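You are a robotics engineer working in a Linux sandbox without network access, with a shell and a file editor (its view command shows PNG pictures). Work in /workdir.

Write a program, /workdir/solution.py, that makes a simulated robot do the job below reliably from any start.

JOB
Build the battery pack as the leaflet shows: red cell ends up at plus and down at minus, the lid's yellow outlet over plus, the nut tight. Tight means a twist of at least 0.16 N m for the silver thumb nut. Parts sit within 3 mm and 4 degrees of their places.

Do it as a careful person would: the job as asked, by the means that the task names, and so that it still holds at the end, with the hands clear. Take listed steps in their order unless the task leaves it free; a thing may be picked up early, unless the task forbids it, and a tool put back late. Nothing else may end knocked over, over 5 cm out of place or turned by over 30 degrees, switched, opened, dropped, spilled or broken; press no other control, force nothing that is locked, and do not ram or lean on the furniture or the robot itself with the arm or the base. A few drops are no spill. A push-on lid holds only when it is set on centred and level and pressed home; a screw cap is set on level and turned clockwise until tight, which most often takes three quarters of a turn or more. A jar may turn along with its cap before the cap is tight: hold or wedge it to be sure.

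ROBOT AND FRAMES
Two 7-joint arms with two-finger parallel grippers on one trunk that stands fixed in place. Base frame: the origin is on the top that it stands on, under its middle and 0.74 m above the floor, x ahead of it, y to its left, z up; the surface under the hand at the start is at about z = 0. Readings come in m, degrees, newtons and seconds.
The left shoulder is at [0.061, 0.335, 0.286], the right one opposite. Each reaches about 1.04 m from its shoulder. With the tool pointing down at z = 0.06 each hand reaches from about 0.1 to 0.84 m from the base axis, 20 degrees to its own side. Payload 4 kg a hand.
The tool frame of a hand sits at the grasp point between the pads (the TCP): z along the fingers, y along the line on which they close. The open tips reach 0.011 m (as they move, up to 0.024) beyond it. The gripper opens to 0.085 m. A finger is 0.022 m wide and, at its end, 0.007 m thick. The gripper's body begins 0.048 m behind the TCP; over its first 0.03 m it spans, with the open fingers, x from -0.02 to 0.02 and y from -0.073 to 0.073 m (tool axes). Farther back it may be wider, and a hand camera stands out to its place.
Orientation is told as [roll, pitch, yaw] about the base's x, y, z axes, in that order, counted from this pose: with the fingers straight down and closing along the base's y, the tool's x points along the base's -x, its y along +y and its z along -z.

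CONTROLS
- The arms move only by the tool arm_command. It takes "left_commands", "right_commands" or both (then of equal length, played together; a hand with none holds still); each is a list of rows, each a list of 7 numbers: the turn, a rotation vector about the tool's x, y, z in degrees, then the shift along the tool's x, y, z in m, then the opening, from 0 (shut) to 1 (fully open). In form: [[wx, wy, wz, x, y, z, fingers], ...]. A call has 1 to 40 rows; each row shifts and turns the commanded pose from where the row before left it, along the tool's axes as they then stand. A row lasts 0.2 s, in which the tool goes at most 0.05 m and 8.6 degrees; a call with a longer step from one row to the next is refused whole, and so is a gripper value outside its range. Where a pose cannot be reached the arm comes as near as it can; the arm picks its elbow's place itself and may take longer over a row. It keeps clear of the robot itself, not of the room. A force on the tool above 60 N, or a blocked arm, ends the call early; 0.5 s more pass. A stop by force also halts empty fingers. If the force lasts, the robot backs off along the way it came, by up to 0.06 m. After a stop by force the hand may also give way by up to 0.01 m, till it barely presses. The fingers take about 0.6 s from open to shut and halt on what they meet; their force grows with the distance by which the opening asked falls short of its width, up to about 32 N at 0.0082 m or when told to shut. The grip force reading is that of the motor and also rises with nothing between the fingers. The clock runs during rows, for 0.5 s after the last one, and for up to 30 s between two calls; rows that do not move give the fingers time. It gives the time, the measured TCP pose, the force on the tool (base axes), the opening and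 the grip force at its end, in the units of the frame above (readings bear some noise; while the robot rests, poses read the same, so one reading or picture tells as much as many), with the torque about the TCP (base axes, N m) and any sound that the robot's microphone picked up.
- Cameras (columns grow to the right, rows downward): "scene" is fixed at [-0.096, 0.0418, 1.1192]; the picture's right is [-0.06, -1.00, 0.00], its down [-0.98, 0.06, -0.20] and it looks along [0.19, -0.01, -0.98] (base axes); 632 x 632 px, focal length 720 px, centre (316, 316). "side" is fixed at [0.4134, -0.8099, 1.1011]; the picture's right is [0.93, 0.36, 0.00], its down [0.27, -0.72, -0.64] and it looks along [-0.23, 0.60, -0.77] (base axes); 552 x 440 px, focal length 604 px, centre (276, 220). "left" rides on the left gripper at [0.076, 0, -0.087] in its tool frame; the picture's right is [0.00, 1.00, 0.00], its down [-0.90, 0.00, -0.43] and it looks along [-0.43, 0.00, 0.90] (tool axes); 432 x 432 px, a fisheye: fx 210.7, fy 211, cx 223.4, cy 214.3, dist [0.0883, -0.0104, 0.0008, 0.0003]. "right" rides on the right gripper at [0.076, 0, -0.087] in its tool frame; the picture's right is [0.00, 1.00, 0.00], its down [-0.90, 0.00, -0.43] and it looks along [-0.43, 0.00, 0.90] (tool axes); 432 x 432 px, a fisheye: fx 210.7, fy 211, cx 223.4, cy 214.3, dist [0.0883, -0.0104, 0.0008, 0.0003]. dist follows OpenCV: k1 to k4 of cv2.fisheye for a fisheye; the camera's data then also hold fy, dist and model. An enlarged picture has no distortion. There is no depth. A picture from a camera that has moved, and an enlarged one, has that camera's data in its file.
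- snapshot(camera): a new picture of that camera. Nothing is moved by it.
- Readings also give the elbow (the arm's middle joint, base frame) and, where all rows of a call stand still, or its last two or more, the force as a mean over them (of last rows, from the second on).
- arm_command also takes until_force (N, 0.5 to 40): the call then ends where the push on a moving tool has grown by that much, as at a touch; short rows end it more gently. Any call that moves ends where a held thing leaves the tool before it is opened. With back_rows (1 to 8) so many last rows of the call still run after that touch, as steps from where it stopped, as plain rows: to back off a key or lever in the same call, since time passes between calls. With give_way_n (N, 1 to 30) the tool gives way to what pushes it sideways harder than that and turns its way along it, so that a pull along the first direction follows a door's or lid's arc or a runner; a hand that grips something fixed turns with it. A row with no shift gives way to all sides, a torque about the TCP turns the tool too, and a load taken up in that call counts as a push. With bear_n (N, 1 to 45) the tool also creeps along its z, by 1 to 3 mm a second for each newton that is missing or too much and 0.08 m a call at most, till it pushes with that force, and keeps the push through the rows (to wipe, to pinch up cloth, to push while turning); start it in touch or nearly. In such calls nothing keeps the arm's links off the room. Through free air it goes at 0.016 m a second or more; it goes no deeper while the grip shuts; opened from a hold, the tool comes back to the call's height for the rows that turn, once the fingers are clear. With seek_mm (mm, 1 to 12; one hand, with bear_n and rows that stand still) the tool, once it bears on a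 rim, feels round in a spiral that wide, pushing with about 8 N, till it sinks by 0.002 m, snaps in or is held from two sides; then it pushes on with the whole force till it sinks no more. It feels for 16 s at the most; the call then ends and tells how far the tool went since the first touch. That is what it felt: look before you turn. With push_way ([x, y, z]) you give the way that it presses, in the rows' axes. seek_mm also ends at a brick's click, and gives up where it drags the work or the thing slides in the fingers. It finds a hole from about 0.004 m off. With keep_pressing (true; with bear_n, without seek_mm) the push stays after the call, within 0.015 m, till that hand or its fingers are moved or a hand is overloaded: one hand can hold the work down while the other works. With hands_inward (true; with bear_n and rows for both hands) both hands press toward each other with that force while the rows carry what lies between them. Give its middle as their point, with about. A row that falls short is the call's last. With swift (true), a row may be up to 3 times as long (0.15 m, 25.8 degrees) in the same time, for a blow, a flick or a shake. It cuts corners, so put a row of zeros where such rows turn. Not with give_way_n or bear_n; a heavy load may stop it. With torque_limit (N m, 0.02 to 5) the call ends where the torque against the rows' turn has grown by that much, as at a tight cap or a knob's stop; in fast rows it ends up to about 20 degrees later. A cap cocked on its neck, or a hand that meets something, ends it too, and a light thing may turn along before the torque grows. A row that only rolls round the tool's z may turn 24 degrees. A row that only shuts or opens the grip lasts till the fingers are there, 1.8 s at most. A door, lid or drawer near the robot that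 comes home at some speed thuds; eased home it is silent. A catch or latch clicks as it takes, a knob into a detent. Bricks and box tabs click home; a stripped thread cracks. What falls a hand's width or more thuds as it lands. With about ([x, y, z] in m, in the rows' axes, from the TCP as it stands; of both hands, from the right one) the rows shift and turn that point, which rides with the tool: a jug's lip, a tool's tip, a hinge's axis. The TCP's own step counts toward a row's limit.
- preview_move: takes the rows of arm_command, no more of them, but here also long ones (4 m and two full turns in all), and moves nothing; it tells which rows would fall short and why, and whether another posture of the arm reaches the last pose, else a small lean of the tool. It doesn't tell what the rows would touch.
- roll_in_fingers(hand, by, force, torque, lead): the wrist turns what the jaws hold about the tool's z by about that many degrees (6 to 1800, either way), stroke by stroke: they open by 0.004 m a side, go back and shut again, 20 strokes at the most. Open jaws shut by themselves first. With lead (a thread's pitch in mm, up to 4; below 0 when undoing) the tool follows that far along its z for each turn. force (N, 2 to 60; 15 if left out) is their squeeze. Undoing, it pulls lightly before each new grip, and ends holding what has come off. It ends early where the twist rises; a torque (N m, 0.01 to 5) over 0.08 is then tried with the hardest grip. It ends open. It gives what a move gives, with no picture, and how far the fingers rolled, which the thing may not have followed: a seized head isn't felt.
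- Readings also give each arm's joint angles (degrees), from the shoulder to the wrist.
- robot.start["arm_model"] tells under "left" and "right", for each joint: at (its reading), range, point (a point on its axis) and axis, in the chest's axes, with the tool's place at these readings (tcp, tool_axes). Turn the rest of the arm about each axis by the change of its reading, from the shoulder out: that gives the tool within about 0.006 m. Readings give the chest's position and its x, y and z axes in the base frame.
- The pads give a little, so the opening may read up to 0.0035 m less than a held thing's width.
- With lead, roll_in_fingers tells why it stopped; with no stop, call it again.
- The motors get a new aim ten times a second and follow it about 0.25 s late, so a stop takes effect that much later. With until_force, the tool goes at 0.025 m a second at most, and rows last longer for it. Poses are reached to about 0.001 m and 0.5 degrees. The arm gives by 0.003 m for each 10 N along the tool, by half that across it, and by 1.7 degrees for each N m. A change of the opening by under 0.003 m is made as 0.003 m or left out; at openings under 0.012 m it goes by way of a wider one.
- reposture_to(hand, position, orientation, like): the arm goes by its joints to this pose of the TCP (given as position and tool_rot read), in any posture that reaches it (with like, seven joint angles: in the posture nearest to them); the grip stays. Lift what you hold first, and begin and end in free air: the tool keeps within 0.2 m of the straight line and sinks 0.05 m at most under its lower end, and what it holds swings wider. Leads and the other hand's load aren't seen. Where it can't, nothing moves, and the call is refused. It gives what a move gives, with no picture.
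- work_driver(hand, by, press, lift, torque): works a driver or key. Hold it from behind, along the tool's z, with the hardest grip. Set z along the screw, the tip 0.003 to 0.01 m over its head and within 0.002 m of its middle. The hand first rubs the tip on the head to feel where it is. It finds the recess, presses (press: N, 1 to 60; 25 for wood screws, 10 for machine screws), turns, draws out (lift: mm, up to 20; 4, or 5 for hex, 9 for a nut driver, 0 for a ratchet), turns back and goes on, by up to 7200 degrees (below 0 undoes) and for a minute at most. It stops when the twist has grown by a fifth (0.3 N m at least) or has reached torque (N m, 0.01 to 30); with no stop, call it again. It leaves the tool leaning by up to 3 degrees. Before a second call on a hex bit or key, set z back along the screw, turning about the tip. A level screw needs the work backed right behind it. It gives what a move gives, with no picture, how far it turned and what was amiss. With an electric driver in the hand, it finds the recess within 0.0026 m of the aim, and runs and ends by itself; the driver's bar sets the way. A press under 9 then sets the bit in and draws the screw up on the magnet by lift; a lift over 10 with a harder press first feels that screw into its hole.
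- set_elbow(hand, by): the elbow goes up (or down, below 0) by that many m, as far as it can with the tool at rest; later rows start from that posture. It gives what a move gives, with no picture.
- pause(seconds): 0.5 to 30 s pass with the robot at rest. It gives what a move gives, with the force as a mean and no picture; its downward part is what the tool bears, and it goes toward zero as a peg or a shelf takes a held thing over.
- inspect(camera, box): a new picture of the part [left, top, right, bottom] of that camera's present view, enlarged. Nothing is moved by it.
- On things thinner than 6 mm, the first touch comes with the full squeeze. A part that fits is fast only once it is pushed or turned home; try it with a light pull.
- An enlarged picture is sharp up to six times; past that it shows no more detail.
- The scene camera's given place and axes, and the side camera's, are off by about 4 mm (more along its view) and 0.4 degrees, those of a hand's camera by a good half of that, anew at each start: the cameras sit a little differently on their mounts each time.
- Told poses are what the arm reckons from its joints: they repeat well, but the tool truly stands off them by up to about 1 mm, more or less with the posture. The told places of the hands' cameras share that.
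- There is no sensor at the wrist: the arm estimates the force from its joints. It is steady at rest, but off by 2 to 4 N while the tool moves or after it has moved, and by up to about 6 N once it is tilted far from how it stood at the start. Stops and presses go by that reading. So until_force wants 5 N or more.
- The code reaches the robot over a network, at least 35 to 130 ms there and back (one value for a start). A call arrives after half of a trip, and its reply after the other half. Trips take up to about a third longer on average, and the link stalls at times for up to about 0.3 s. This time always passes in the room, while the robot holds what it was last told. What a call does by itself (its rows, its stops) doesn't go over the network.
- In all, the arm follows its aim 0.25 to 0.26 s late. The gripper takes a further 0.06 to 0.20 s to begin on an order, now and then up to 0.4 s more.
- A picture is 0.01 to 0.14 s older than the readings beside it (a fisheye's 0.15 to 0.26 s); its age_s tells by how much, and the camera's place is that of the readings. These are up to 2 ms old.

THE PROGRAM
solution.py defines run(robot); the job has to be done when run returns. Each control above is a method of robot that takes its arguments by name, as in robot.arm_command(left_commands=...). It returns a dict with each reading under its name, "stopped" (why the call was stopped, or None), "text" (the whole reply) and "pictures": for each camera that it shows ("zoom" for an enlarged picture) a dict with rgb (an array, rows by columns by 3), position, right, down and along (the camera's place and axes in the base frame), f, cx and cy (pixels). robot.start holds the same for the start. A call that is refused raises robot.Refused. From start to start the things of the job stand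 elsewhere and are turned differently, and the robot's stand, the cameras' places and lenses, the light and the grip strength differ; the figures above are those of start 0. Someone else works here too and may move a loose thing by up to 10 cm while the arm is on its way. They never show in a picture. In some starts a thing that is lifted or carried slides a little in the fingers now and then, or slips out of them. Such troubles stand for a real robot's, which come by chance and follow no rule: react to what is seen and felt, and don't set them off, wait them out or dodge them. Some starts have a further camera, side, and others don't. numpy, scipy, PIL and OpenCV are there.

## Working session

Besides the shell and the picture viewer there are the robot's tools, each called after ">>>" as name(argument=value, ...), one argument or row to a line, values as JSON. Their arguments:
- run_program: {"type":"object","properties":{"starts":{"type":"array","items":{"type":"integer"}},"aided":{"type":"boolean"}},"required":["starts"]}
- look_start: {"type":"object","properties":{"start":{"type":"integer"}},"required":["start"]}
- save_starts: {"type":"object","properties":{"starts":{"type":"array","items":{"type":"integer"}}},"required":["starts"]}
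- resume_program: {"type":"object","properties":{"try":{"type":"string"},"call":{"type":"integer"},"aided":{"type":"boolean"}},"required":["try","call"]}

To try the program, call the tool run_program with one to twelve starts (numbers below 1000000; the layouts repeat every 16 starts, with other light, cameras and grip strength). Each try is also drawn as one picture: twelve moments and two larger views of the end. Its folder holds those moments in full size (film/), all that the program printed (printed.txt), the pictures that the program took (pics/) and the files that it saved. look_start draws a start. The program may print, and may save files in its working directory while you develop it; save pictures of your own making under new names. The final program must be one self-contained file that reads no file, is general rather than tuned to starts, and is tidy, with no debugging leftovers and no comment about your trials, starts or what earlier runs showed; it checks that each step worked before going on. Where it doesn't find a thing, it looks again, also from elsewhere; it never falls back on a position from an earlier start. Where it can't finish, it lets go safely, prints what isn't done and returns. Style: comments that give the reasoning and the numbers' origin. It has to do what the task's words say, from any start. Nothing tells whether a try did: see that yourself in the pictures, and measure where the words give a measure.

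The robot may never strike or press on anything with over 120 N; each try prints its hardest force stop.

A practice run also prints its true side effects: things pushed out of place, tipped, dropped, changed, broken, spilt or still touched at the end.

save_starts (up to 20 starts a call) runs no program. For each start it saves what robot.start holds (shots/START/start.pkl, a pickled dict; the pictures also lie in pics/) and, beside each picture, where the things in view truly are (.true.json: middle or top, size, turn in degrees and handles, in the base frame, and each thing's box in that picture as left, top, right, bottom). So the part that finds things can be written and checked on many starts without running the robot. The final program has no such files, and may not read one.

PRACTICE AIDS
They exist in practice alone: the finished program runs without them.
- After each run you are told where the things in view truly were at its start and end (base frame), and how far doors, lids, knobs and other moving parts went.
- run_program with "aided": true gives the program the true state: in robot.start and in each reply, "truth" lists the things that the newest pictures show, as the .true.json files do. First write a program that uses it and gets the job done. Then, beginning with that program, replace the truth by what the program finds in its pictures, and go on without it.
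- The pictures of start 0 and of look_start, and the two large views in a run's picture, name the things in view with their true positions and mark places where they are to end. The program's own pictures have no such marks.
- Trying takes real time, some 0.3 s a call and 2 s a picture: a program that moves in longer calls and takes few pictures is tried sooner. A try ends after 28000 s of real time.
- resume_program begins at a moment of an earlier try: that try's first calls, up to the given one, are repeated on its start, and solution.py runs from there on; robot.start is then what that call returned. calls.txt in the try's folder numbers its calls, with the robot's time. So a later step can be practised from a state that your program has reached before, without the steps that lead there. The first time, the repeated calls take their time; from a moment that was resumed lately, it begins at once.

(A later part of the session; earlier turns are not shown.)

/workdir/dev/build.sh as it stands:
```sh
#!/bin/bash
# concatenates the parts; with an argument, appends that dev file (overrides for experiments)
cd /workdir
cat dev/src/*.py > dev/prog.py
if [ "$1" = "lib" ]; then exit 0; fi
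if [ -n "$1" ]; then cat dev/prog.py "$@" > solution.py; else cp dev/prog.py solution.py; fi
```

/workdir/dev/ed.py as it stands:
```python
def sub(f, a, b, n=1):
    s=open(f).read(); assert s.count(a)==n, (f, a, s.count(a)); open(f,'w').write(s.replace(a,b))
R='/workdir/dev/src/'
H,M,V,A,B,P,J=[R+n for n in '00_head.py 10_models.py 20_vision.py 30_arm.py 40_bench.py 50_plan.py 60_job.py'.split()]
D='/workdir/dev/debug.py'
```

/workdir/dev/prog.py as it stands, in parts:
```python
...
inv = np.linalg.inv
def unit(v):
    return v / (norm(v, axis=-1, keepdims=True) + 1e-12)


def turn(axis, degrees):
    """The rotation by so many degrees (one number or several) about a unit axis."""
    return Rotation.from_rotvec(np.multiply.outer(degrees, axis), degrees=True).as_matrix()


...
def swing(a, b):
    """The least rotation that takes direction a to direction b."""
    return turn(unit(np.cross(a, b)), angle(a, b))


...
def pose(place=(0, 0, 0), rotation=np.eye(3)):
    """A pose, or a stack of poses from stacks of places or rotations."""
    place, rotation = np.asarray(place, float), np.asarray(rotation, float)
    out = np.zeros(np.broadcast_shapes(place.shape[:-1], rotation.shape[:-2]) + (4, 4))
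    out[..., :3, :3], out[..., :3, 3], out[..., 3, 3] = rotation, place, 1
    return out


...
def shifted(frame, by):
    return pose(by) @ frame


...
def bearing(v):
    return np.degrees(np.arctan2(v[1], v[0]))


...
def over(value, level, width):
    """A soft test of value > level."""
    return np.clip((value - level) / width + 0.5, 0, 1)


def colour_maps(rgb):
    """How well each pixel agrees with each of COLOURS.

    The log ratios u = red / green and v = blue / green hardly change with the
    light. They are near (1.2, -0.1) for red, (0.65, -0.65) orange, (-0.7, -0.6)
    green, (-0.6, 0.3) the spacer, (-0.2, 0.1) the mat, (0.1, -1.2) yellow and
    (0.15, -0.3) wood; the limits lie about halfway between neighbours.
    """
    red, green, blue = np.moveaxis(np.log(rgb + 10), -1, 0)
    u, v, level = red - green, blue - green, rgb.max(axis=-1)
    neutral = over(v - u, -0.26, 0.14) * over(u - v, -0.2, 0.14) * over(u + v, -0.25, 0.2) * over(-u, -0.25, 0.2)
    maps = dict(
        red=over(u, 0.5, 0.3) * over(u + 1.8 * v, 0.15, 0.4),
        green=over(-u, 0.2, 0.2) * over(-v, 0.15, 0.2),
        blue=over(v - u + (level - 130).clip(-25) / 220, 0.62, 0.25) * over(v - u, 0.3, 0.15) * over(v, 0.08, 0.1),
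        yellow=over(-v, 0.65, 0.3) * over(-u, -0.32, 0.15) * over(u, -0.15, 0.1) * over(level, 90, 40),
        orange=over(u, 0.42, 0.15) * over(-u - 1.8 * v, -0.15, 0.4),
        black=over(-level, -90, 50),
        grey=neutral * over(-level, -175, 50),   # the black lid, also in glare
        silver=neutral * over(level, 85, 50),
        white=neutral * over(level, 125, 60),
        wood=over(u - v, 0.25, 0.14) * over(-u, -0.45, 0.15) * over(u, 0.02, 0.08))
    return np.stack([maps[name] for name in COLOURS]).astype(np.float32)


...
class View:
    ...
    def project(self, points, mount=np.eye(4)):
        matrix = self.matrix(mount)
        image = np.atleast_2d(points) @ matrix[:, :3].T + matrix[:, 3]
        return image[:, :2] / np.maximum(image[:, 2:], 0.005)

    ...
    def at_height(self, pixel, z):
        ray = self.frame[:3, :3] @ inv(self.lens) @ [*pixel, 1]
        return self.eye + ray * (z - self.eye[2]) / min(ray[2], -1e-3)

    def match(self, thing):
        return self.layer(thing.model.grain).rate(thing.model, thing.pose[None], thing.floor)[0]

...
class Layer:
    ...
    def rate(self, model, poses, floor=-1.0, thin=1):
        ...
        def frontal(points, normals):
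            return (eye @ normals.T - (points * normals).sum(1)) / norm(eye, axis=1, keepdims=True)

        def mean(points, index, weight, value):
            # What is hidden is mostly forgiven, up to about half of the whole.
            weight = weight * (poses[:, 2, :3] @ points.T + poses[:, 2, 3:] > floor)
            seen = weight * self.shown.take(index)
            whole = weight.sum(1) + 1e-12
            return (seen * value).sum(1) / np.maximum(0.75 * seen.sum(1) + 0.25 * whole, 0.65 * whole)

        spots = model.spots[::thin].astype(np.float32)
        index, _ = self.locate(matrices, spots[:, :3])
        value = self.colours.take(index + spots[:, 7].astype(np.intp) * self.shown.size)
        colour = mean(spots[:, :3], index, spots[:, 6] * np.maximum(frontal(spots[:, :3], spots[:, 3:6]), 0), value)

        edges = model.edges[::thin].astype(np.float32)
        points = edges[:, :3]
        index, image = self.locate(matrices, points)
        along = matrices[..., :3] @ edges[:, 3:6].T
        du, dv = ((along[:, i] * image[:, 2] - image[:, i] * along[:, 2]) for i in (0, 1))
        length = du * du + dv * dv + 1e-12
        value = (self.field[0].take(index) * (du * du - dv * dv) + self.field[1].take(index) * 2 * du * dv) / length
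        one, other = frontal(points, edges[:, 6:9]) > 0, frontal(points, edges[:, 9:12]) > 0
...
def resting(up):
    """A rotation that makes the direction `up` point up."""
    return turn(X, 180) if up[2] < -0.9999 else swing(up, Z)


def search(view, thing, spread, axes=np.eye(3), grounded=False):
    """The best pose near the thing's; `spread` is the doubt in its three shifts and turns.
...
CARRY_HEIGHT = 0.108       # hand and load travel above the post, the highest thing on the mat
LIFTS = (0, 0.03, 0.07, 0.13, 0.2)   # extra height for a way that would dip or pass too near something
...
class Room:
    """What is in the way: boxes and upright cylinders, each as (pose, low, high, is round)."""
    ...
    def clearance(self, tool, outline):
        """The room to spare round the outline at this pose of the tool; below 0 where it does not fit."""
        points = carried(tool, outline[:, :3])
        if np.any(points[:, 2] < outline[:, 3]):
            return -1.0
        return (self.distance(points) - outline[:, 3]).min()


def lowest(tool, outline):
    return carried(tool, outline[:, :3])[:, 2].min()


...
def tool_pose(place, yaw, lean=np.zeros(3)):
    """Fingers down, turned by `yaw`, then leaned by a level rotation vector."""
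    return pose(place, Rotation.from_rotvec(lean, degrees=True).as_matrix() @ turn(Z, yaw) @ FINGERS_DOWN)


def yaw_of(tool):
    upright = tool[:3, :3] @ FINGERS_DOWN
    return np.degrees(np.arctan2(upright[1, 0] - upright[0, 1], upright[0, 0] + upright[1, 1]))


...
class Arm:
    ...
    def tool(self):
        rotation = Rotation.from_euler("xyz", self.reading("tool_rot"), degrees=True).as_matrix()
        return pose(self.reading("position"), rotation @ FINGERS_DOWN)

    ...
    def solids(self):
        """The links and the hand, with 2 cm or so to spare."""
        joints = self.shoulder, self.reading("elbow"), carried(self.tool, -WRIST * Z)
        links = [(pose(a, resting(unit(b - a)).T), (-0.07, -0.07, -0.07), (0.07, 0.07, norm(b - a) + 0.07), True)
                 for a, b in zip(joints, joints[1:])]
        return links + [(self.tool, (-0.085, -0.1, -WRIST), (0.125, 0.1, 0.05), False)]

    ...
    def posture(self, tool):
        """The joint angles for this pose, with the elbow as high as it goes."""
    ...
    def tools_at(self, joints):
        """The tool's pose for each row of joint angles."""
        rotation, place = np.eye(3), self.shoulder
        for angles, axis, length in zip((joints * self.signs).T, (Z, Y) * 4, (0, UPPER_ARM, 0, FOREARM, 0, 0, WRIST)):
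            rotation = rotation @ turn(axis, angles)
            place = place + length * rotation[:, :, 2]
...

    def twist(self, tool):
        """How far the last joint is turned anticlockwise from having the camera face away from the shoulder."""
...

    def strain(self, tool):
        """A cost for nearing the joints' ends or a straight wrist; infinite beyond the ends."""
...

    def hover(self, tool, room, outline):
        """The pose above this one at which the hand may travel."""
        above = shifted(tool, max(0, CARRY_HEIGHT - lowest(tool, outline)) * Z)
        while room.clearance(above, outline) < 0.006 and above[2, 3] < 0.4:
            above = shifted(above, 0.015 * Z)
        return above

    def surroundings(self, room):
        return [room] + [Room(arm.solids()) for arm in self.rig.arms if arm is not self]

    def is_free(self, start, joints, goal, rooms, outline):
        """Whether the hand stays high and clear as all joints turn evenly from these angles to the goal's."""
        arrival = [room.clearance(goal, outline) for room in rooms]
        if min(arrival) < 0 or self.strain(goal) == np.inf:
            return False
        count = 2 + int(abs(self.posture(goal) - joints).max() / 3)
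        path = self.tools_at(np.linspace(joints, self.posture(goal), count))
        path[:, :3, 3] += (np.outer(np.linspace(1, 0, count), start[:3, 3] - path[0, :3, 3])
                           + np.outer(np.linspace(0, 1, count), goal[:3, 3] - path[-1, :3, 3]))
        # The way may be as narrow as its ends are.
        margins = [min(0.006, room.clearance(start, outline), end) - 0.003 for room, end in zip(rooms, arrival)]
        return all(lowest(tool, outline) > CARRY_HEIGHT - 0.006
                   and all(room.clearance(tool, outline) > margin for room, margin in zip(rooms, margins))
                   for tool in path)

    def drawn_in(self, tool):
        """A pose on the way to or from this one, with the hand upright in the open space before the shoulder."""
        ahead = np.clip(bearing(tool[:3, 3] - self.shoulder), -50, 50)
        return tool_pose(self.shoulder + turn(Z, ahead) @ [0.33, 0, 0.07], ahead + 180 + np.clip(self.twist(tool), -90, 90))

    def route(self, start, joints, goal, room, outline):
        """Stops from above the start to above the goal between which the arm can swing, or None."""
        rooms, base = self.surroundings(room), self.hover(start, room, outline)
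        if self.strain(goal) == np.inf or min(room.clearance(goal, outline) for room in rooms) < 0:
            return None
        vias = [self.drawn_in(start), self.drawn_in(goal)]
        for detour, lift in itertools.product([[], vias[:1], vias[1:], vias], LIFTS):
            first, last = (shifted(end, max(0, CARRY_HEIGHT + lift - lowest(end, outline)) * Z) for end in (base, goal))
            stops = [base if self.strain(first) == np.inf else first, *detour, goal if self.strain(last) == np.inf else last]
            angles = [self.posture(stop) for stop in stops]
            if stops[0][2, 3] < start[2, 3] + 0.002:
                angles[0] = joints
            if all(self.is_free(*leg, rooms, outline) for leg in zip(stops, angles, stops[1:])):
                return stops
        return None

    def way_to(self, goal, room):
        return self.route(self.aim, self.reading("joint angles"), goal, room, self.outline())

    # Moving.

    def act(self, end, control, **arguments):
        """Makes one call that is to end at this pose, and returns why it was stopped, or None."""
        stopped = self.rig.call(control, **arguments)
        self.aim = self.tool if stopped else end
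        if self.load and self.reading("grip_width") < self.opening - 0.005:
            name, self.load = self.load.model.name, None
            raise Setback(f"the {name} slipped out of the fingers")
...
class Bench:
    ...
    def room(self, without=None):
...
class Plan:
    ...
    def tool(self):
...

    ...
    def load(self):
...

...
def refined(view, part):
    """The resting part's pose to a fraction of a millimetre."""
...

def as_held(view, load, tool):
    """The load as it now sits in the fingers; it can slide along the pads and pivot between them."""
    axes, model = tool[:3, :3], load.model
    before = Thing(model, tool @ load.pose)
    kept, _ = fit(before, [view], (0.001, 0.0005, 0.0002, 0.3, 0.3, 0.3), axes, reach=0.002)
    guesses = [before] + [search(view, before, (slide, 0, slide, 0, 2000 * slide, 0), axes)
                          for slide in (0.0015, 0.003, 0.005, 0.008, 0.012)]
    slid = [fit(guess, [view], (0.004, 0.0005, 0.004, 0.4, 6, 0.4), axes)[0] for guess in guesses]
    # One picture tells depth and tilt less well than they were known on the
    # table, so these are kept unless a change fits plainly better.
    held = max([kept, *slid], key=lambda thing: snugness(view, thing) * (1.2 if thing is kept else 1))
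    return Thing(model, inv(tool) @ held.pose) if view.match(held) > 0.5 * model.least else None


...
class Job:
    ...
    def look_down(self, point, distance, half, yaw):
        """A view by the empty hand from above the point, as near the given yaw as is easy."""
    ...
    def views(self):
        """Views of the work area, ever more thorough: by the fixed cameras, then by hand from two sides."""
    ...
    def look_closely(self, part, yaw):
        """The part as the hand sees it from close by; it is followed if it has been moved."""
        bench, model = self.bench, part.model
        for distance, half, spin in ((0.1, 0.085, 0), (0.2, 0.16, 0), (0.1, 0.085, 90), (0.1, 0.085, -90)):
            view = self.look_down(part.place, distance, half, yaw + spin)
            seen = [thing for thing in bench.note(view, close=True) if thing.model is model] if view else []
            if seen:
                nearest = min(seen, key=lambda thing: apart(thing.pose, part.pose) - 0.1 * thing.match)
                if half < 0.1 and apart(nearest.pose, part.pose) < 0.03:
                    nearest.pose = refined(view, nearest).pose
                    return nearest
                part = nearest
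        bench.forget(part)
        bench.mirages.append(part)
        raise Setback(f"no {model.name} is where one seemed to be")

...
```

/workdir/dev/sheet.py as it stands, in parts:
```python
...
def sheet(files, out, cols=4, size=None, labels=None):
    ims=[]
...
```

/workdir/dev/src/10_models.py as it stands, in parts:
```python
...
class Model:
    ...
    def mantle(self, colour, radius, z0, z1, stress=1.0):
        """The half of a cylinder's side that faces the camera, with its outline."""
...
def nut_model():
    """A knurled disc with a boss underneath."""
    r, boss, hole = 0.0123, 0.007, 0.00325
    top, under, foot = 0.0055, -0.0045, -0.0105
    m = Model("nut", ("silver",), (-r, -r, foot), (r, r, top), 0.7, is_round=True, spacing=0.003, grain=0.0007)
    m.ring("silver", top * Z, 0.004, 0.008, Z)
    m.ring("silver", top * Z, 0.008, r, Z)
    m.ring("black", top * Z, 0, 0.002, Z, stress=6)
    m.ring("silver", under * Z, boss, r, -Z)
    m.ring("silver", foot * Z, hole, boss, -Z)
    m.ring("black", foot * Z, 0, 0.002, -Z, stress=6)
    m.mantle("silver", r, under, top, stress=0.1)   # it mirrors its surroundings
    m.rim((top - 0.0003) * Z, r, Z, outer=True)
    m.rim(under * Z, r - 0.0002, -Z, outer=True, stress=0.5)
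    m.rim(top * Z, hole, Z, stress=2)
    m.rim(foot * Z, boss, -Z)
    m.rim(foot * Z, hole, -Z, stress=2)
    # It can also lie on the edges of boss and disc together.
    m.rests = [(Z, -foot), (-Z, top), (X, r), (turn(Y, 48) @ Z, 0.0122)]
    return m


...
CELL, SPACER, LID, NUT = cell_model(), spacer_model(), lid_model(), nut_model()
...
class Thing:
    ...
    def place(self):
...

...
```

View /workdir/view/a.png

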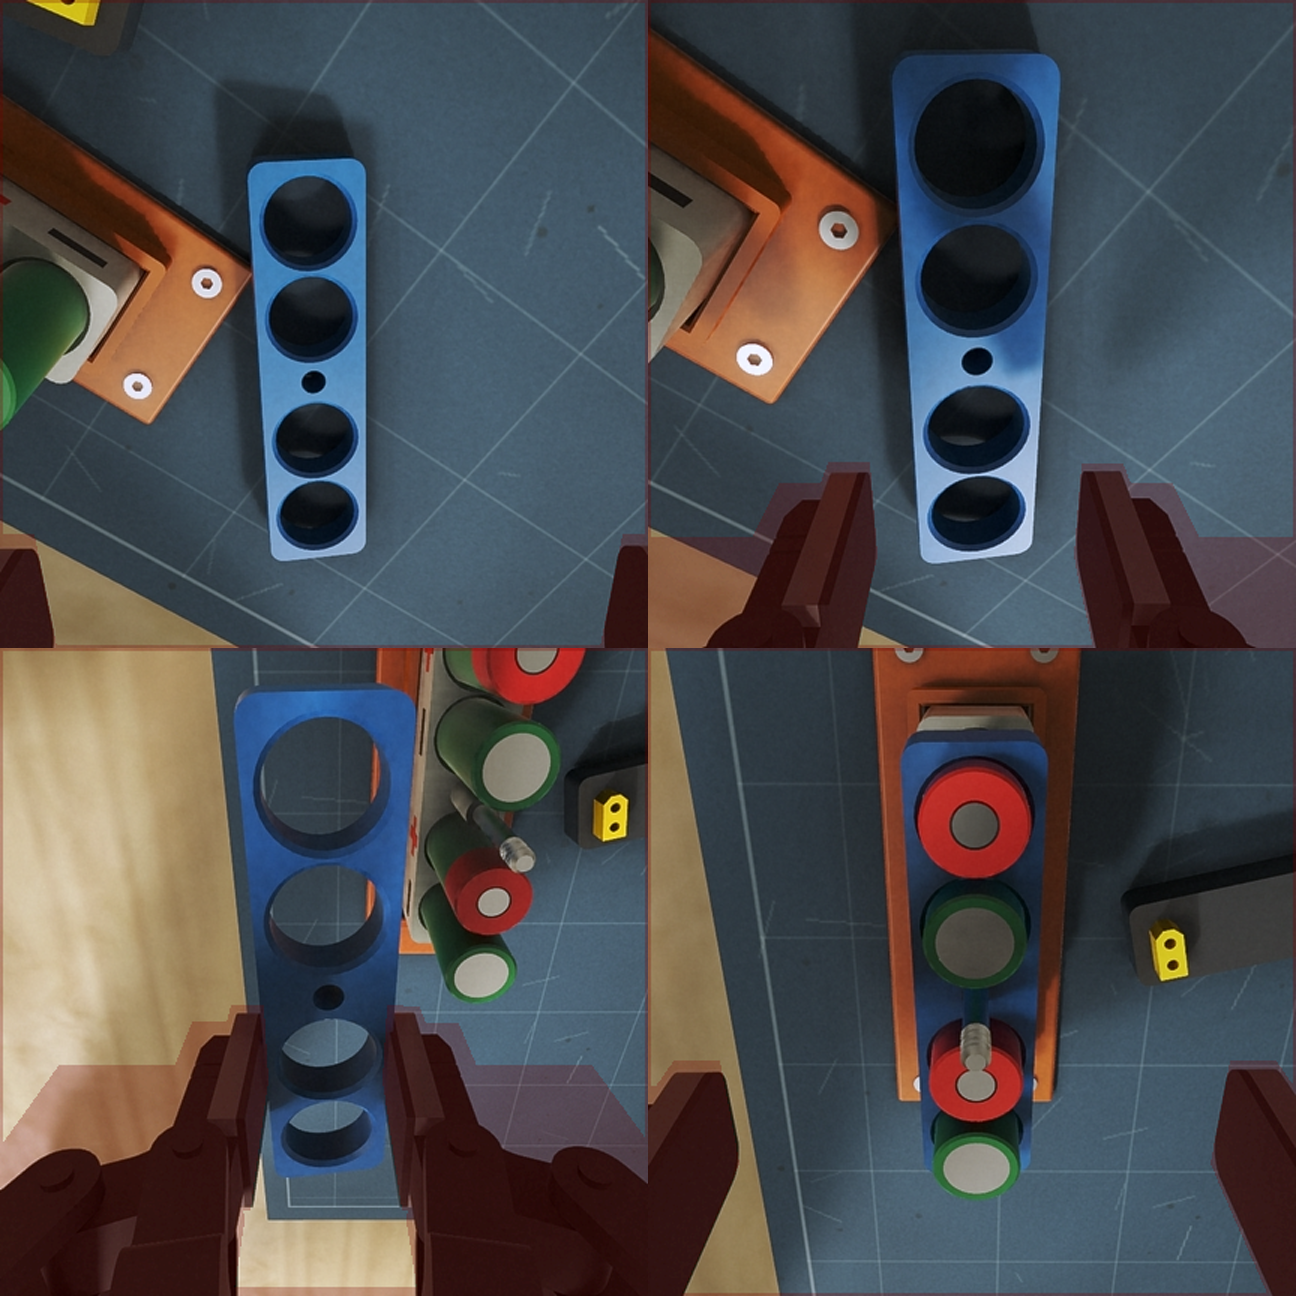

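```bash
cd /workdir && ls runs/027_start102 runs/027_start102/pics | head -30; ls runs/027_start102/pics | wc -l; cat runs/027_start102/printed.txt; grep -n -i -E "left the tool|inspect" runs/027_start102/calls.txt | sed -n 25,60p | cut -c1-160
```

```text
runs/027_start102:
calls.txt
film
film.png
pics
printed.txt
solution.py

runs/027_start102/pics:
000_left.json
000_left.png
000_right.json
000_right.png
000_scene.json
000_scene.png
000_side.json
000_side.png
001_zoom.json
001_zoom.png
008_zoom.json
008_zoom.png
009_zoom.json
009_zoom.png
010_zoom.json
010_zoom.png
011_zoom.json
011_zoom.png
012_zoom.json
012_zoom.png
016_zoom.json
136
Setback: the spacer slipped out of the fingers
Setback: the spacer is not in its seat
Setback: no spacer is where one seemed to be
The pack is built and the nut is tight.
117:117 198.4 s inspect
126:126 213.6 s inspect
129:129 217.4 s inspect
138:138 227.9 s inspect
148:148 242.3 s inspect
151:151 248.5 s inspect
154:154 256.9 s inspect
163:163 267.6 s inspect
169:169 276.1 s inspect
178:178 289.3 s inspect
182:182 293.0 s inspect
185:185 299.2 s inspect
186:186 302.2 s inspect
187:187 305.0 s inspect
188:188 307.6 s inspect
191:191 317.2 s inspect
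194:194 322.2 s inspect
197:197 328.4 s inspect
200:200 336.1 s inspect
203:203 341.2 s inspect
206:206 349.6 s inspect
209:209 361.9 s inspect
213:213 367.4 s inspect
216:216 376.2 s inspect
219:219 385.9 s inspect
228:228 396.9 s inspect
234:234 408.1 s inspect
243:243 420.1 s inspect
246:246 425.8 s inspect
255:255 436.9 s inspect
261:261 447.6 s inspect
270:270 471.1 s inspect
279:279 482.7 s inspect
285:285 494.0 s inspect
295:295 511.5 s inspect
298:298 514.0 s inspect
```

```bash
cd /workdir && sed -n 168,183p runs/027_start102/calls.txt | cut -c1-200; python3 - <<'E'
import sys; sys.path.insert(0,'dev')
from sheet import *
import glob
fs=[glob.glob('runs/027_start102/pics/%03d_zoom.png'%n)[0] for n in (163,169,178,182,185,191,219,228,234,243,246,255) if glob.glob('runs/027_start102/pics/%03d_zoom.png'%n)]
print(fs)
sheet(fs,'view/a.png',4,(400,400))
E
```

```text
168 276.0 s arm_command
169 276.1 s inspect
170 277.5 s reposture_to
171 278.9 s arm_command
172 281.9 s arm_command
173 283.4 s arm_command
174 285.2 s arm_command
175 286.9 s arm_command
176 287.9 s reposture_to
177 289.3 s arm_command
178 289.3 s inspect
179 290.8 s arm_command
180 291.6 s reposture_to
181 293.0 s arm_command
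182 293.0 s inspect
183 297.8 s reposture_to
['runs/027_start102/pics/219_zoom.png', 'runs/027_start102/pics/228_zoom.png', 'runs/027_start102/pics/234_zoom.png']
```

View /workdir/view/a.png

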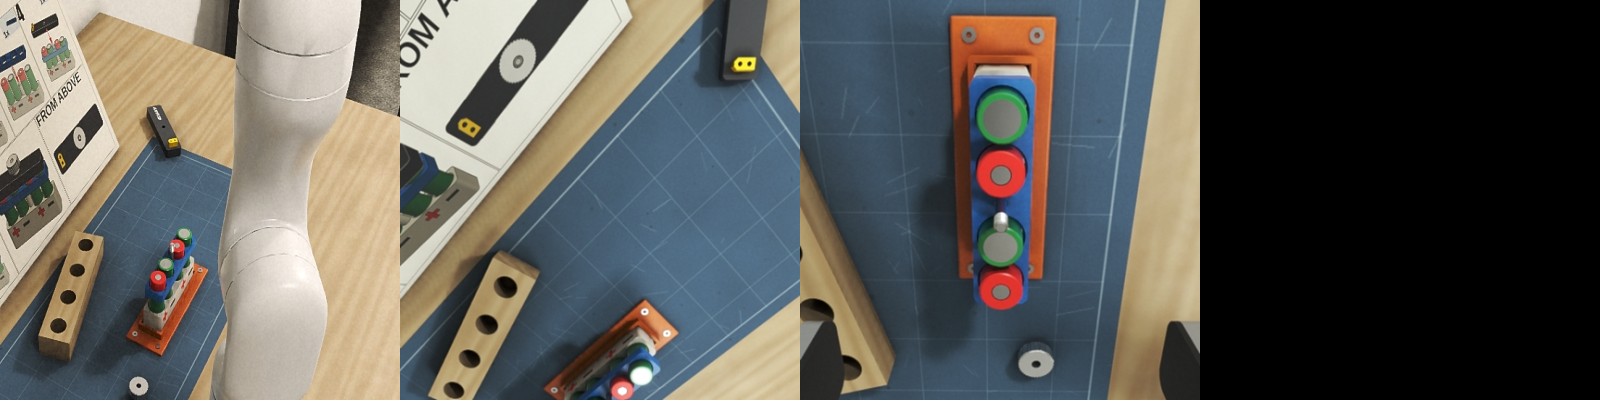

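```bash
cd /workdir && ls runs/027_start102/pics/*.png | xargs -n1 basename | tr '\n' ' '; python3 - <<'E'
import sys; sys.path.insert(0,'dev')
from sheet import *
import glob
fs=sorted(glob.glob('runs/027_start102/pics/*_zoom.png'))
fs=[f for f in fs if 170<=int(f.split('/')[-1][:3])<=240]
print([f.split('/')[-1][:3] for f in fs])
sheet(fs[:20],'view/a.png',5,(340,340))
E
```

```text
000_left.png 000_right.png 000_scene.png 000_side.png 001_zoom.png 008_zoom.png 009_zoom.png 010_zoom.png 011_zoom.png 012_zoom.png 016_zoom.png 020_zoom.png 024_zoom.png 028_zoom.png 032_zoom.png 041_zoom.png 049_zoom.png 060_zoom.png 064_zoom.png 073_zoom.png 081_zoom.png 092_zoom.png 095_zoom.png 104_zoom.png 112_zoom.png 122_zoom.png 126_zoom.png 135_zoom.png 142_zoom.png 152_zoom.png 155_zoom.png 165_zoom.png 176_zoom.png 180_zoom.png 183_zoom.png 193_zoom.png 200_zoom.png 210_zoom.png 214_zoom.png 217_zoom.png 218_zoom.png 219_zoom.png 221_zoom.png 224_zoom.png 228_zoom.png 231_zoom.png 234_zoom.png 238_zoom.png 241_zoom.png 245_zoom.png 249_zoom.png 252_zoom.png 256_zoom.png 265_zoom.png 272_zoom.png 281_zoom.png 284_zoom.png 294_zoom.png 300_zoom.png 310_zoom.png 320_zoom.png 326_zoom.png 337_zoom.png 340_zoom.png 353_zoom.png 356_zoom.png 368_zoom.png 389_zoom.png ['176', '180', '183', '193', '200', '210', '214', '217', '218', '219', '221', '224', '228', '231', '234', '238']
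```

View /workdir/view/a.png

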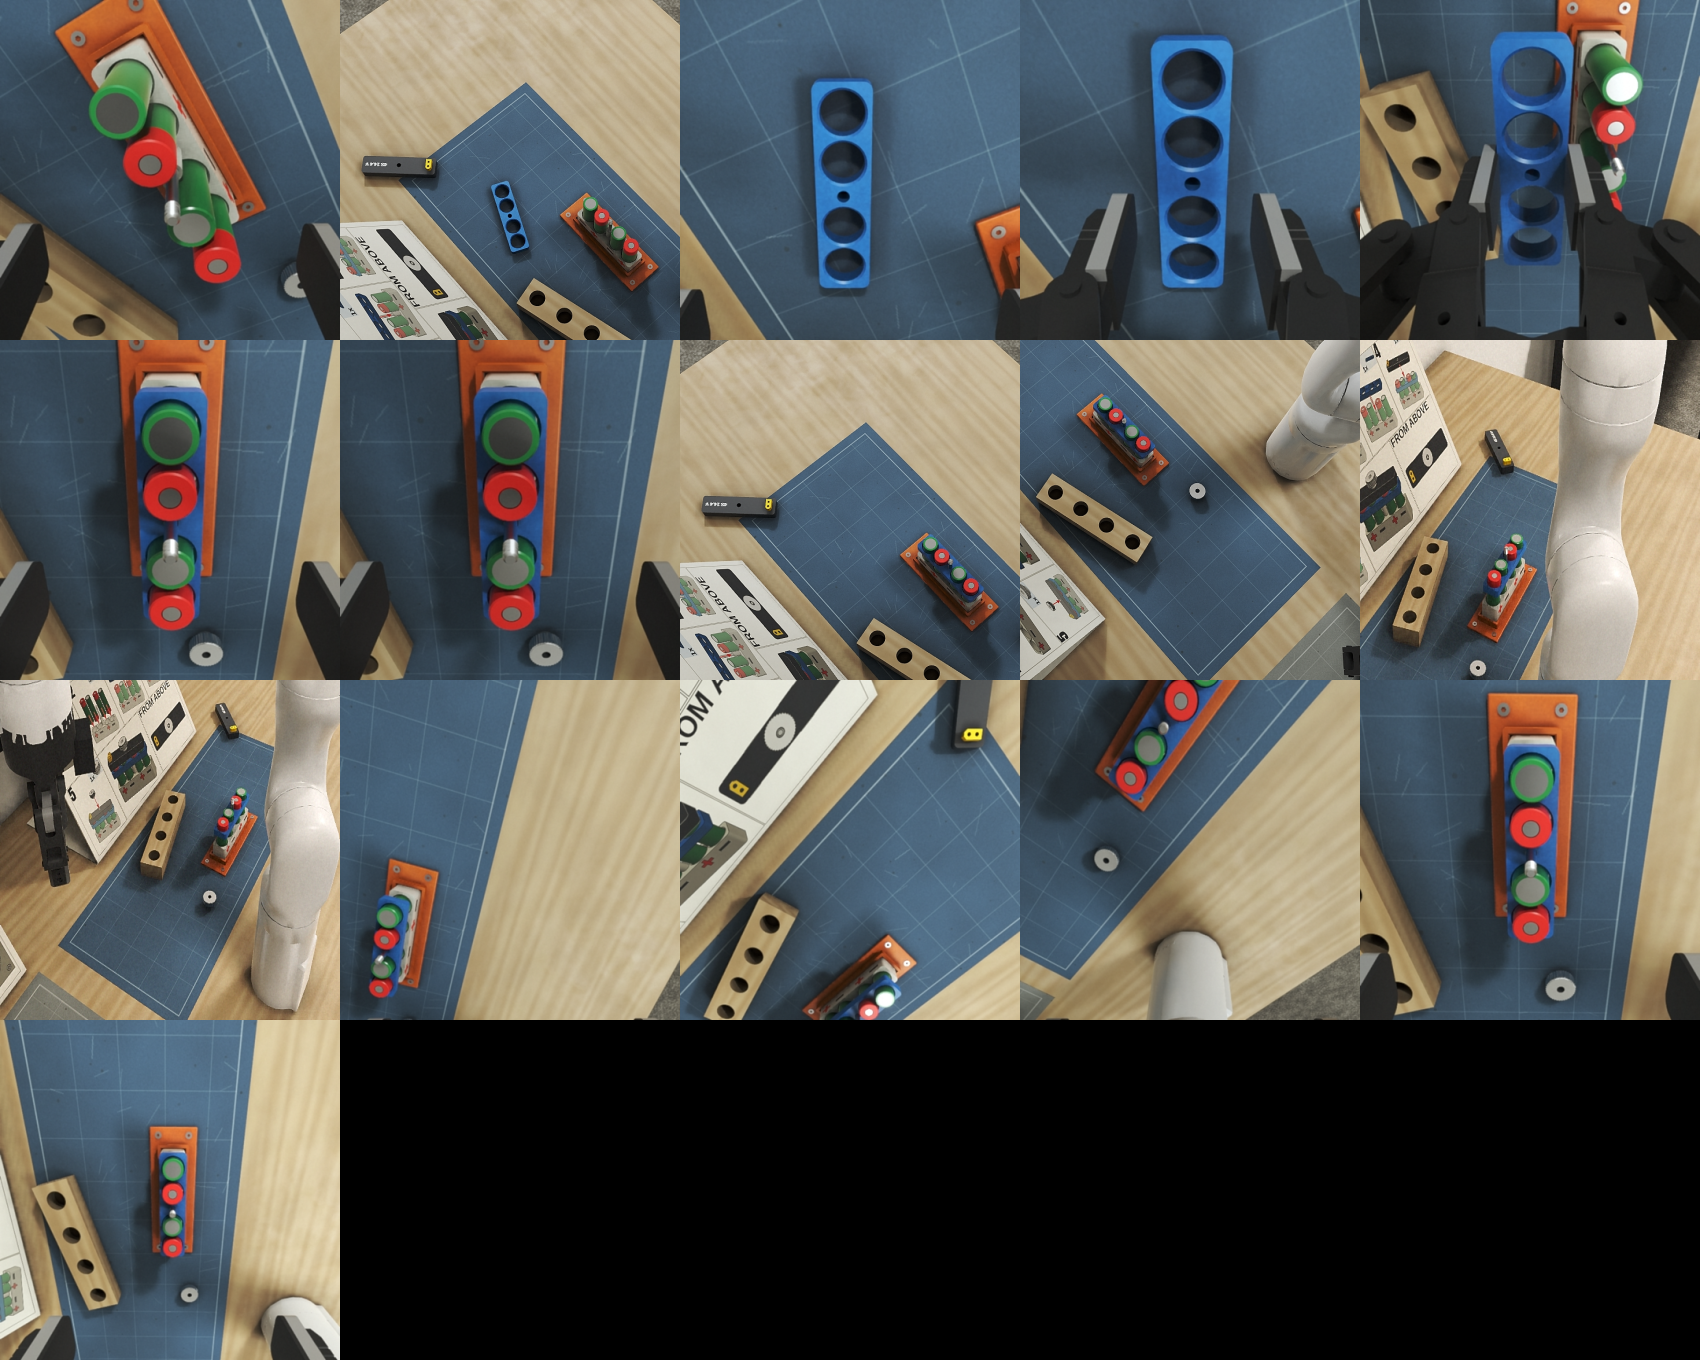

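```bash
cd /workdir && sed -n 130,153p runs/026_start25/calls.txt | cut -c1-200; cat dev/mc.py; cat dev/mc2.sh dev/mcd.py; python3 - <<'E'
import pickle,sys; sys.path.insert(0,'dev')
import numpy as np
s=pickle.load(open('/workdir/runs/026_start25/state_152.pkl','rb'))
print({k:v for k,v in s['readings'].items() if 'right' in k})
E
```

```text
130 254.7 s inspect
131 256.2 s preview_move
132 256.3 s preview_move
133 258.1 s arm_command
134 260.3 s reposture_to
135 261.7 s arm_command
136 265.4 s arm_command
137 266.8 s arm_command
138 266.9 s inspect
139 268.7 s arm_command
140 270.1 s arm_command
141 274.8 s arm_command
142 275.6 s arm_command
143 276.4 s arm_command
144 291.4 s arm_command
145 292.8 s arm_command
146 295.2 s arm_command
147 296.7 s arm_command
148 298.1 s arm_command
149 299.7 s arm_command
150 303.3 s arm_command
151 304.2 s arm_command
152 305.1 s arm_command
153 305.9 s arm_command
"""offline Monte Carlo of planner + travel with a kinematic fake robot. usage: mc.py first count [model] [-v]"""
import sys, glob, pickle, time, collections
sys.path.insert(0,'/workdir/dev')
import prog as P
from prog import *
np.set_printoptions(suppress=True, linewidth=200, precision=3)
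VERB='-v' in sys.argv
MODELS={m.name:m for m in (CELL,SPACER,LID,NUT,SHELL,RACK,LEAFLET)}
un=lambda t: None if t is None else Thing(MODELS[t[0]],t[1].copy(),*t[2:])
class Fake:
    class Refused(Exception): pass
    def __init__(s,start): s.start=start; s.r={k:v for k,v in start.items() if k!='pictures'}; s.r['stopped']=None; s.rig=None; s.swings=0
    def put(s,arm,tool,width=None):
        h=arm.side; s.r[h+'_position']=tool[:3,3]; s.r[h+'_tool_rot']=Rotation.from_matrix(tool[:3,:3]@FINGERS_DOWN).as_euler('xyz',degrees=True)
        q=arm.posture(tool); s.r[h+'_joint angles']=q; a=q*arm.signs
        s.r[h+'_elbow']=arm.shoulder+UPPER_ARM*(turn(Z,a[0])@turn(Y,a[1]))[:,2]
        if width is not None: s.r[h+'_grip_width']=width
    def arm(s,h): return [a for a in s.rig.arms if a.side==h][0]
    def arm_command(s,**k):
        h='left' if 'left_commands' in k else 'right'; arm=s.arm(h); t=arm.aim
        for row in k[h+'_commands']:
            t=t@pose(row[3:6],Rotation.from_rotvec(row[:3],degrees=True).as_matrix())
            w=carried(t,-WRIST*Z)-arm.shoulder
            if not .243<norm(w)<.735 and 'until_force' not in k: s.short+=1
        if 'until_force' in k and s.floor is not None: t=shifted(t,max(0,s.floor-t[2,3])*Z)
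        s.put(arm,t,row[6]*FULL_OPENING if row[6] else s.width); return dict(s.r)
    def reposture_to(s,hand,position,orientation,like):
        s.swings+=1
        s.put(s.arm(hand),pose(position,Rotation.from_euler('xyz',orientation,degrees=True).as_matrix()@FINGERS_DOWN)); return dict(s.r)
    def preview_move(s,**k): return dict(text='every row is in reach')
    short=0; floor=None; width=0
def scenes():
    out={}
    for d in sorted(glob.glob('/workdir/runs/0[1-9]*_start*')):
        fs=sorted(glob.glob(d+'/state_*.pkl'),key=lambda f:int(f.split('_')[-1][:-4]))
        if not fs or not glob.glob(d+'/start0.pkl'): continue
        for f in fs[:5]:
            s=pickle.load(open(f,'rb'))
            if s['shell'] and not s['filled'] and len(s['loose'])>=7 and s['rack'] and s['leaflets']:
                out[int(d.split('start')[-1])%16]=(d,s)
    return out
START=pickle.load(open('/workdir/runs/024_start26/start0.pkl','rb'))
def setup(state,model):
    fake=Fake(START); job=Job(fake); fake.rig=job.rig; b=job.bench
    b.shell,b.rack=un(state['shell']),un(state['rack']); b.leaflets=[un(t) for t in state['leaflets']]; b.loose=[un(t) for t in state['loose']]
    b.loose=list(itertools.chain(*map(b.candidates,PARTS)))
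    for arm in job.workers(): arm.shell=b.shell
    k=PARTS.index(model)
    b.filled=[s for s in SEATS if PARTS.index(s.model)<k]; b.loose=[t for t in b.loose if PARTS.index(t.model)>=k]
    job.park_both()
    return fake,job
def describe(p):
    rel=p.release(p.load)
    return '%s left=%d yaw %.0f lean %.0f -> %s yaw %.0f lean %.0f'%(p.arm.side,p.moves_left,yaw_of(p.tool),angle(p.tool[:3,2],-Z),np.round(p.place*1000),yaw_of(rel),angle(rel[:3,2],-Z))
def play(fake,job,part,most=8):
    """returns (ok, steps, events)"""
    b=job.bench; model=part.model; ev=[]; n0=len(b.filled); where=[part]
    def look_closely(p,yaw):
        for spin in (0,90,-90):
            if job.look_down(p.place,0.1,0.085,yaw+spin) is not None: return p
        raise Setback('no view')
    job.look_closely=look_closely
    def review(seats):
        if job.look_down(carried(b.shell.pose,seats[0].place),0.05,0.075,yaw_of(job.arm.aim)) is None: raise Setback('no review')
        b.filled+=seats; return {seats[0]:0}
    job.review=review; job.survey=lambda f: None
    for a in job.rig.arms: a.camera.look=lambda focus,half: 0
    pick,set_in,ml=job.pick,job.set_in,job.measure_load
    def pick2(plan): fake.width=plan.width; fake.floor=None; ev.append(describe(plan)); where[0]=plan.part; pick(plan)
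    def set_in2(plan): ev[-1]=describe(plan); fake.floor=plan.release(plan.arm.load)[2,3]; r=set_in(plan); fake.floor=None; return r
    job.pick,job.set_in=pick2,set_in2
    drag=job.drag
    def drag2(p):
        a=p.place.copy(); lower=Arm.lower; Arm.lower=lambda s,g,force=9: lower(s,g) or True
        try: drag(p)
        finally: Arm.lower=lower
        ev.append('drag %s'%np.round((p.place-a)*1000))
    job.drag=drag2
    class V: pass
    def ml2(goal):
        job.arm.camera.look=lambda f,h: V; P.as_held=lambda v,l,t: l
        try: r=ml(goal)
        finally: job.arm.camera.look=lambda f,h: 0
        if not r: ev.append('unmeasured')
        return r
    job.measure_load=ml2
    for step in range(most):
        b.stalls+=1
        try: job.move_part(model)
        except Setback as e:
            ev.append('SETBACK %s'%e)
            if job.arm: job.arm.load=None; job.arm.rise(b.room()); job.arm.set_fingers(.05)
            if not b.candidates(model): b.loose.append(where[0])
            job.park_both()
        if len(b.filled)>n0: return True,step+1,ev
    return False,most,ev
def trial(seed,name=None):
    rnd=np.random.default_rng(seed); keys=sorted(SC); key=keys[rnd.integers(len(keys))]
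    model=MODELS[name] if name else PARTS[rnd.integers(4)]
    fake,job=setup(SC[key][1],model); b=job.bench
    parts=b.candidates(model); old=parts[rnd.integers(len(parts))]
    if model is CELL:
        b.filled=[SEATS[i] for i in rnd.permutation(4)[:3]]
    b.loose=[t for t in b.loose if t.model is not model]; room=b.room()
    while True:
        up,h=model.rests[rnd.integers(len(model.rests))]
        if not model.is_round and abs(up[0])>.9: continue
        f=rnd.random()**2; p=old.place*(1-f)+b.shell.place*f+rnd.normal(0,.1 if model is CELL else .05,3)
        part=Thing(model,pose([p[0],p[1],h],turn(Z,rnd.random()*360)@resting(up)))
        pts=carried(part.pose,skin((model.low,model.high),.006,0)[:,:3]); pts[:,2]=np.maximum(pts[:,2],.002)
        if room.distance(pts).min()>0 and p[0]>-.05 and p[0]<b.shell.place[0]+.22: break
    b.loose.append(part); t0=time.time(); gap=room.distance(pts).min()
    ok,steps,ev=play(fake,job,part)
    bad=any(e.startswith(('SETBACK','unmeas')) for e in ev) or fake.short
    if VERB or not ok or bad:
        print('seed %d layout %d %s at %s up %s b%.0f gap %.0f: %s in %d, short %d, %.1fs'%(seed,key,model.name,np.round(part.place*1000),np.round(part.up,1),bearing(part.pose[:3,0 if not model.is_round else 2]),gap*1000,'ok' if ok else 'FAILED',steps,fake.short,time.time()-t0))
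        for e,g in itertools.groupby(ev): print('     ',e,len(list(g)))
        sys.stdout.flush()
    return model.name,ok,bool(bad),steps,time.time()-t0
SC=scenes()
if __name__=='__main__':
    a=[x for x in sys.argv[1:] if x!='-v']; res=[trial(s,a[2] if len(a)>2 else None) for s in range(int(a[0]),int(a[0])+int(a[1]))]
    print('layouts',sorted(SC))
    for m in PARTS:
        r=[x for x in res if x[0]==m.name]
        if r: print(m.name,len(r),'failed',sum(not x[1] for x in r),'with setbacks',sum(x[2] for x in r),'steps',np.bincount([x[3] for x in r]),'mean time %.1f'%np.mean([x[4] for x in r]))
#!/bin/bash
# two MC processes: mc2.sh first count [model]
cd /workdir; dev/build.sh lib; export OMP_NUM_THREADS=1 OPENBLAS_NUM_THREADS=1
timeout 560 python3 dev/mc.py $1 $2 $3 > /tmp/a.txt 2>&1 & timeout 560 python3 dev/mc.py $(($1+$2)) $2 $3 > /tmp/b.txt 2>&1; wait
cat /tmp/a.txt /tmp/b.txt | cut -c1-150
import sys; sys.path.insert(0,'/workdir/dev')
import mc, traceback
from mc import *
tr=Arm.travel
def travel(s,goal,room):
    a0=s.aim; r=tr(s,goal,room)
    if not r:
        o=s.outline(); rooms=s.surroundings(room)
        print('  no way',traceback.extract_stack()[-2].name,traceback.extract_stack()[-3].name,s.side,np.round(a0[:3,3]*1000),np.round(s.posture(a0)),'->',np.round(goal[:3,3]*1000),np.round(s.posture(goal)),'strain',round(s.strain(goal),1),'clear',[round(q.clearance(goal,o)*1000) for q in rooms],'load',bool(s.load), 'now', np.round(s.aim[:3,3]*1000))
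    return r
Arm.travel=travel
for seed in sys.argv[1:]: trial(int(seed))
{'right_position': [0.1133, -0.2468, 0.3924], 'right_tool_rot': [-21.0, -43.3, -64.6], 'right_wrist_force': [0.6, 0.5, -3.3], 'right_wrist_torque': [-0.7, 0.16, -0.2], 'right_grip_width': 0.0851, 'right_grasp_force': 0.1, 'right_joint angles': [87.2, 2.5, 10.4, 106.7, 7.3, 117.4, 30.9], 'right_elbow': [0.0659, -0.3109, 0.706], 'right hand out of reach, approached as far as the arm can': 'row 1 (row 1: joint 6 at its end (1 is at the shoulder); short by 0.015 m and 0.0 degrees)', "right joints allow a turn about the tool's z of": [50.0, 0.0]}
```

```bash
cd /workdir && python3 - <<'E'
import sys; sys.path.insert(0,'dev')
from ed import *
# colour
sub(V,'''red=over(u, 0.5, 0.3) * over''','''red=over(u + (level - 180).clip(0) / 250, 0.5, 0.3) * over''')
sub(V,'''    (0.15, -0.3) wood; the limits lie about halfway between neighbours.
''','''    (0.15, -0.3) wood; the limits lie about halfway between neighbours. Glare
    pales red and blue, so their limits ease as the pixel gets brighter.
''')
# shiny
sub(M,'''    m.mantle("silver", r, under, top, stress=0.1)   # it mirrors its surroundings
''','''    m.mantle("silver", r, under, top)
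''')
sub(V,'''        colour = mean(spots[:, :3], index, spots[:, 6] * np.maximum(frontal(spots[:, :3], spots[:, 3:6]), 0), value)
''','''        cosine = np.maximum(frontal(spots[:, :3], spots[:, 3:6]), 0)
        weight = spots[:, 6] * cosine
        if model is NUT:   # polished metal is only sure to be bright where it mirrors the ceiling
            up = poses[:, 2, :3]
            rising = 2 * cosine * (up @ spots[:, 3:6].T) - (up * unit(eye)).sum(1, keepdims=True)
            weight = weight * np.clip(0.5 + 2 * rising, 0.1, 1)
        colour = mean(spots[:, :3], index, weight, value)
''')
# roll of round loads
sub(J,'''    return Thing(model, inv(tool) @ held.pose) if view.match(held) > 0.5 * model.least else None
''','''    if view.match(held) < 0.5 * model.least:
        return None
    if model.is_round:   # it keeps its roll, which the fit has lost
        held.pose = pose(held.place, swing(before.pose[:3, 2], held.pose[:3, 2]) @ before.pose[:3, :3])
    return Thing(model, inv(tool) @ held.pose)
''')
# nut rests
sub(J,'''def as_held(''','''def as_resting(views, part):
    """The way of resting on the part's support that agrees best with views from different sides."""
    model, pixel = part.model, views[0].project(part.place)[0]
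    support = part.place[2] - min(model.rests, key=lambda rest: abs(rest[0][2] - part.up[2]))[1]
    trials = [search(views[0], Thing(model, pose(views[0].at_height(pixel, support + height), resting(up))),
                     (0.004, 0.004, 0, 0, 0, 180 * (abs(up[2]) < 1))) for up, height in model.rests]
    return max(trials, key=lambda trial: sum(view.match(trial) for view in views))


def as_held(''')
sub(J,'''                    nearest.pose = refined(view, nearest).pose
''','''                    if model is NUT:   # from one side it looks much the same upside down or leaning
                        other = self.look_down(nearest.place, distance, half, yaw_of(self.arm.aim) + 150)
                        nearest.pose = as_resting([view, other or view], nearest).pose
                    nearest.pose = refined(view, nearest).pose
''')
# routing
s=open(A).read()
a=s.index('    def hover(self'); b=s.index('    # Moving.')
s=s[:a]+'''    def hover(self, tool, room, outline):
        """The pose above this one at which the hand may travel: clear of tall things too, if it can be."""
        low = shifted(tool, max(0, CARRY_HEIGHT - lowest(tool, outline)) * Z)
        for lift in np.arange(0, 0.35 - low[2, 3], 0.015):
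            above = shifted(low, lift * Z)
            if room.clearance(above, outline) >= 0.006:
                return above
            if self.strain(above) == np.inf:
                break
        return low

    def surroundings(self, room):
        return [room] + [Room(arm.solids()) for arm in self.rig.arms if arm is not self]

    def leg(self, start, end, rooms, outline):
        """Stops (pose, joint angles) along the way on which all joints turn evenly, or None if it is not clear.

        The robot accepts only ways that keep near a straight line, as they do
        while no joint but the last turns by more than 50 degrees.
        """
        change = abs(end[1] - start[1])
        count = 1 + int(change[:6].max() / 50)
        each = 1 + int(change.max() / 3 / count)
        joints = np.linspace(start[1], end[1], count * each + 1)
        path = self.tools_at(joints)
        path[:, :3, 3] += np.linspace(start[0][:3, 3] - path[0, :3, 3], end[0][:3, 3] - path[-1, :3, 3], len(path))
        # The way may be as narrow and as low as its ends are.
        ends = start[0], end[0]
        margins = [min(0.006, *(room.clearance(tool, outline) for tool in ends)) - 0.003 for room in rooms]
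        floor = min(CARRY_HEIGHT, lowest(start[0], outline)) - 0.006
        if all(lowest(tool, outline) > floor
               and all(room.clearance(tool, outline) > margin for room, margin in zip(rooms, margins)) for tool in path):
            return [*zip(path[each:-1:each], joints[each:-1:each]), end]
        return None

    def drawn_in(self, tool):
        """A pose on the way to or from this one, with the hand upright in the open space before the shoulder."""
        ahead = np.clip(bearing(tool[:3, 3] - self.shoulder), -50, 50)
        return tool_pose(self.shoulder + turn(Z, ahead) @ [0.33, 0, 0.07], ahead + 180 + np.clip(self.twist(tool), -90, 90))

    def route(self, start, joints, goal, room, outline):
        """Stops by which the arm can swing from these joint angles to the goal, or None.

        The way may rise at either end and pass through the open space before
        the shoulder; the one with the fewest and lowest detours is taken.
        """
        rooms = self.surroundings(room)

        def node(tool):
            fits = self.strain(tool) < np.inf and min(room.clearance(tool, outline) for room in rooms) >= 0
            return (tool, self.posture(tool)) if fits else None

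        vias = [shifted(end, lift * Z) for lift in LIFTS for end in (goal, start)] + [*map(self.drawn_in, (goal, start))]
        nodes = [(start, joints), node(goal), *filter(None, map(node, vias))]
        queue, tickets, reached = [(0, 0, 0, 1, [])], itertools.count(1), {0}
        ...
'''+s[b:]
open('/tmp/arm_new.py','w').write(s)
E
```

```text
(no output)
```

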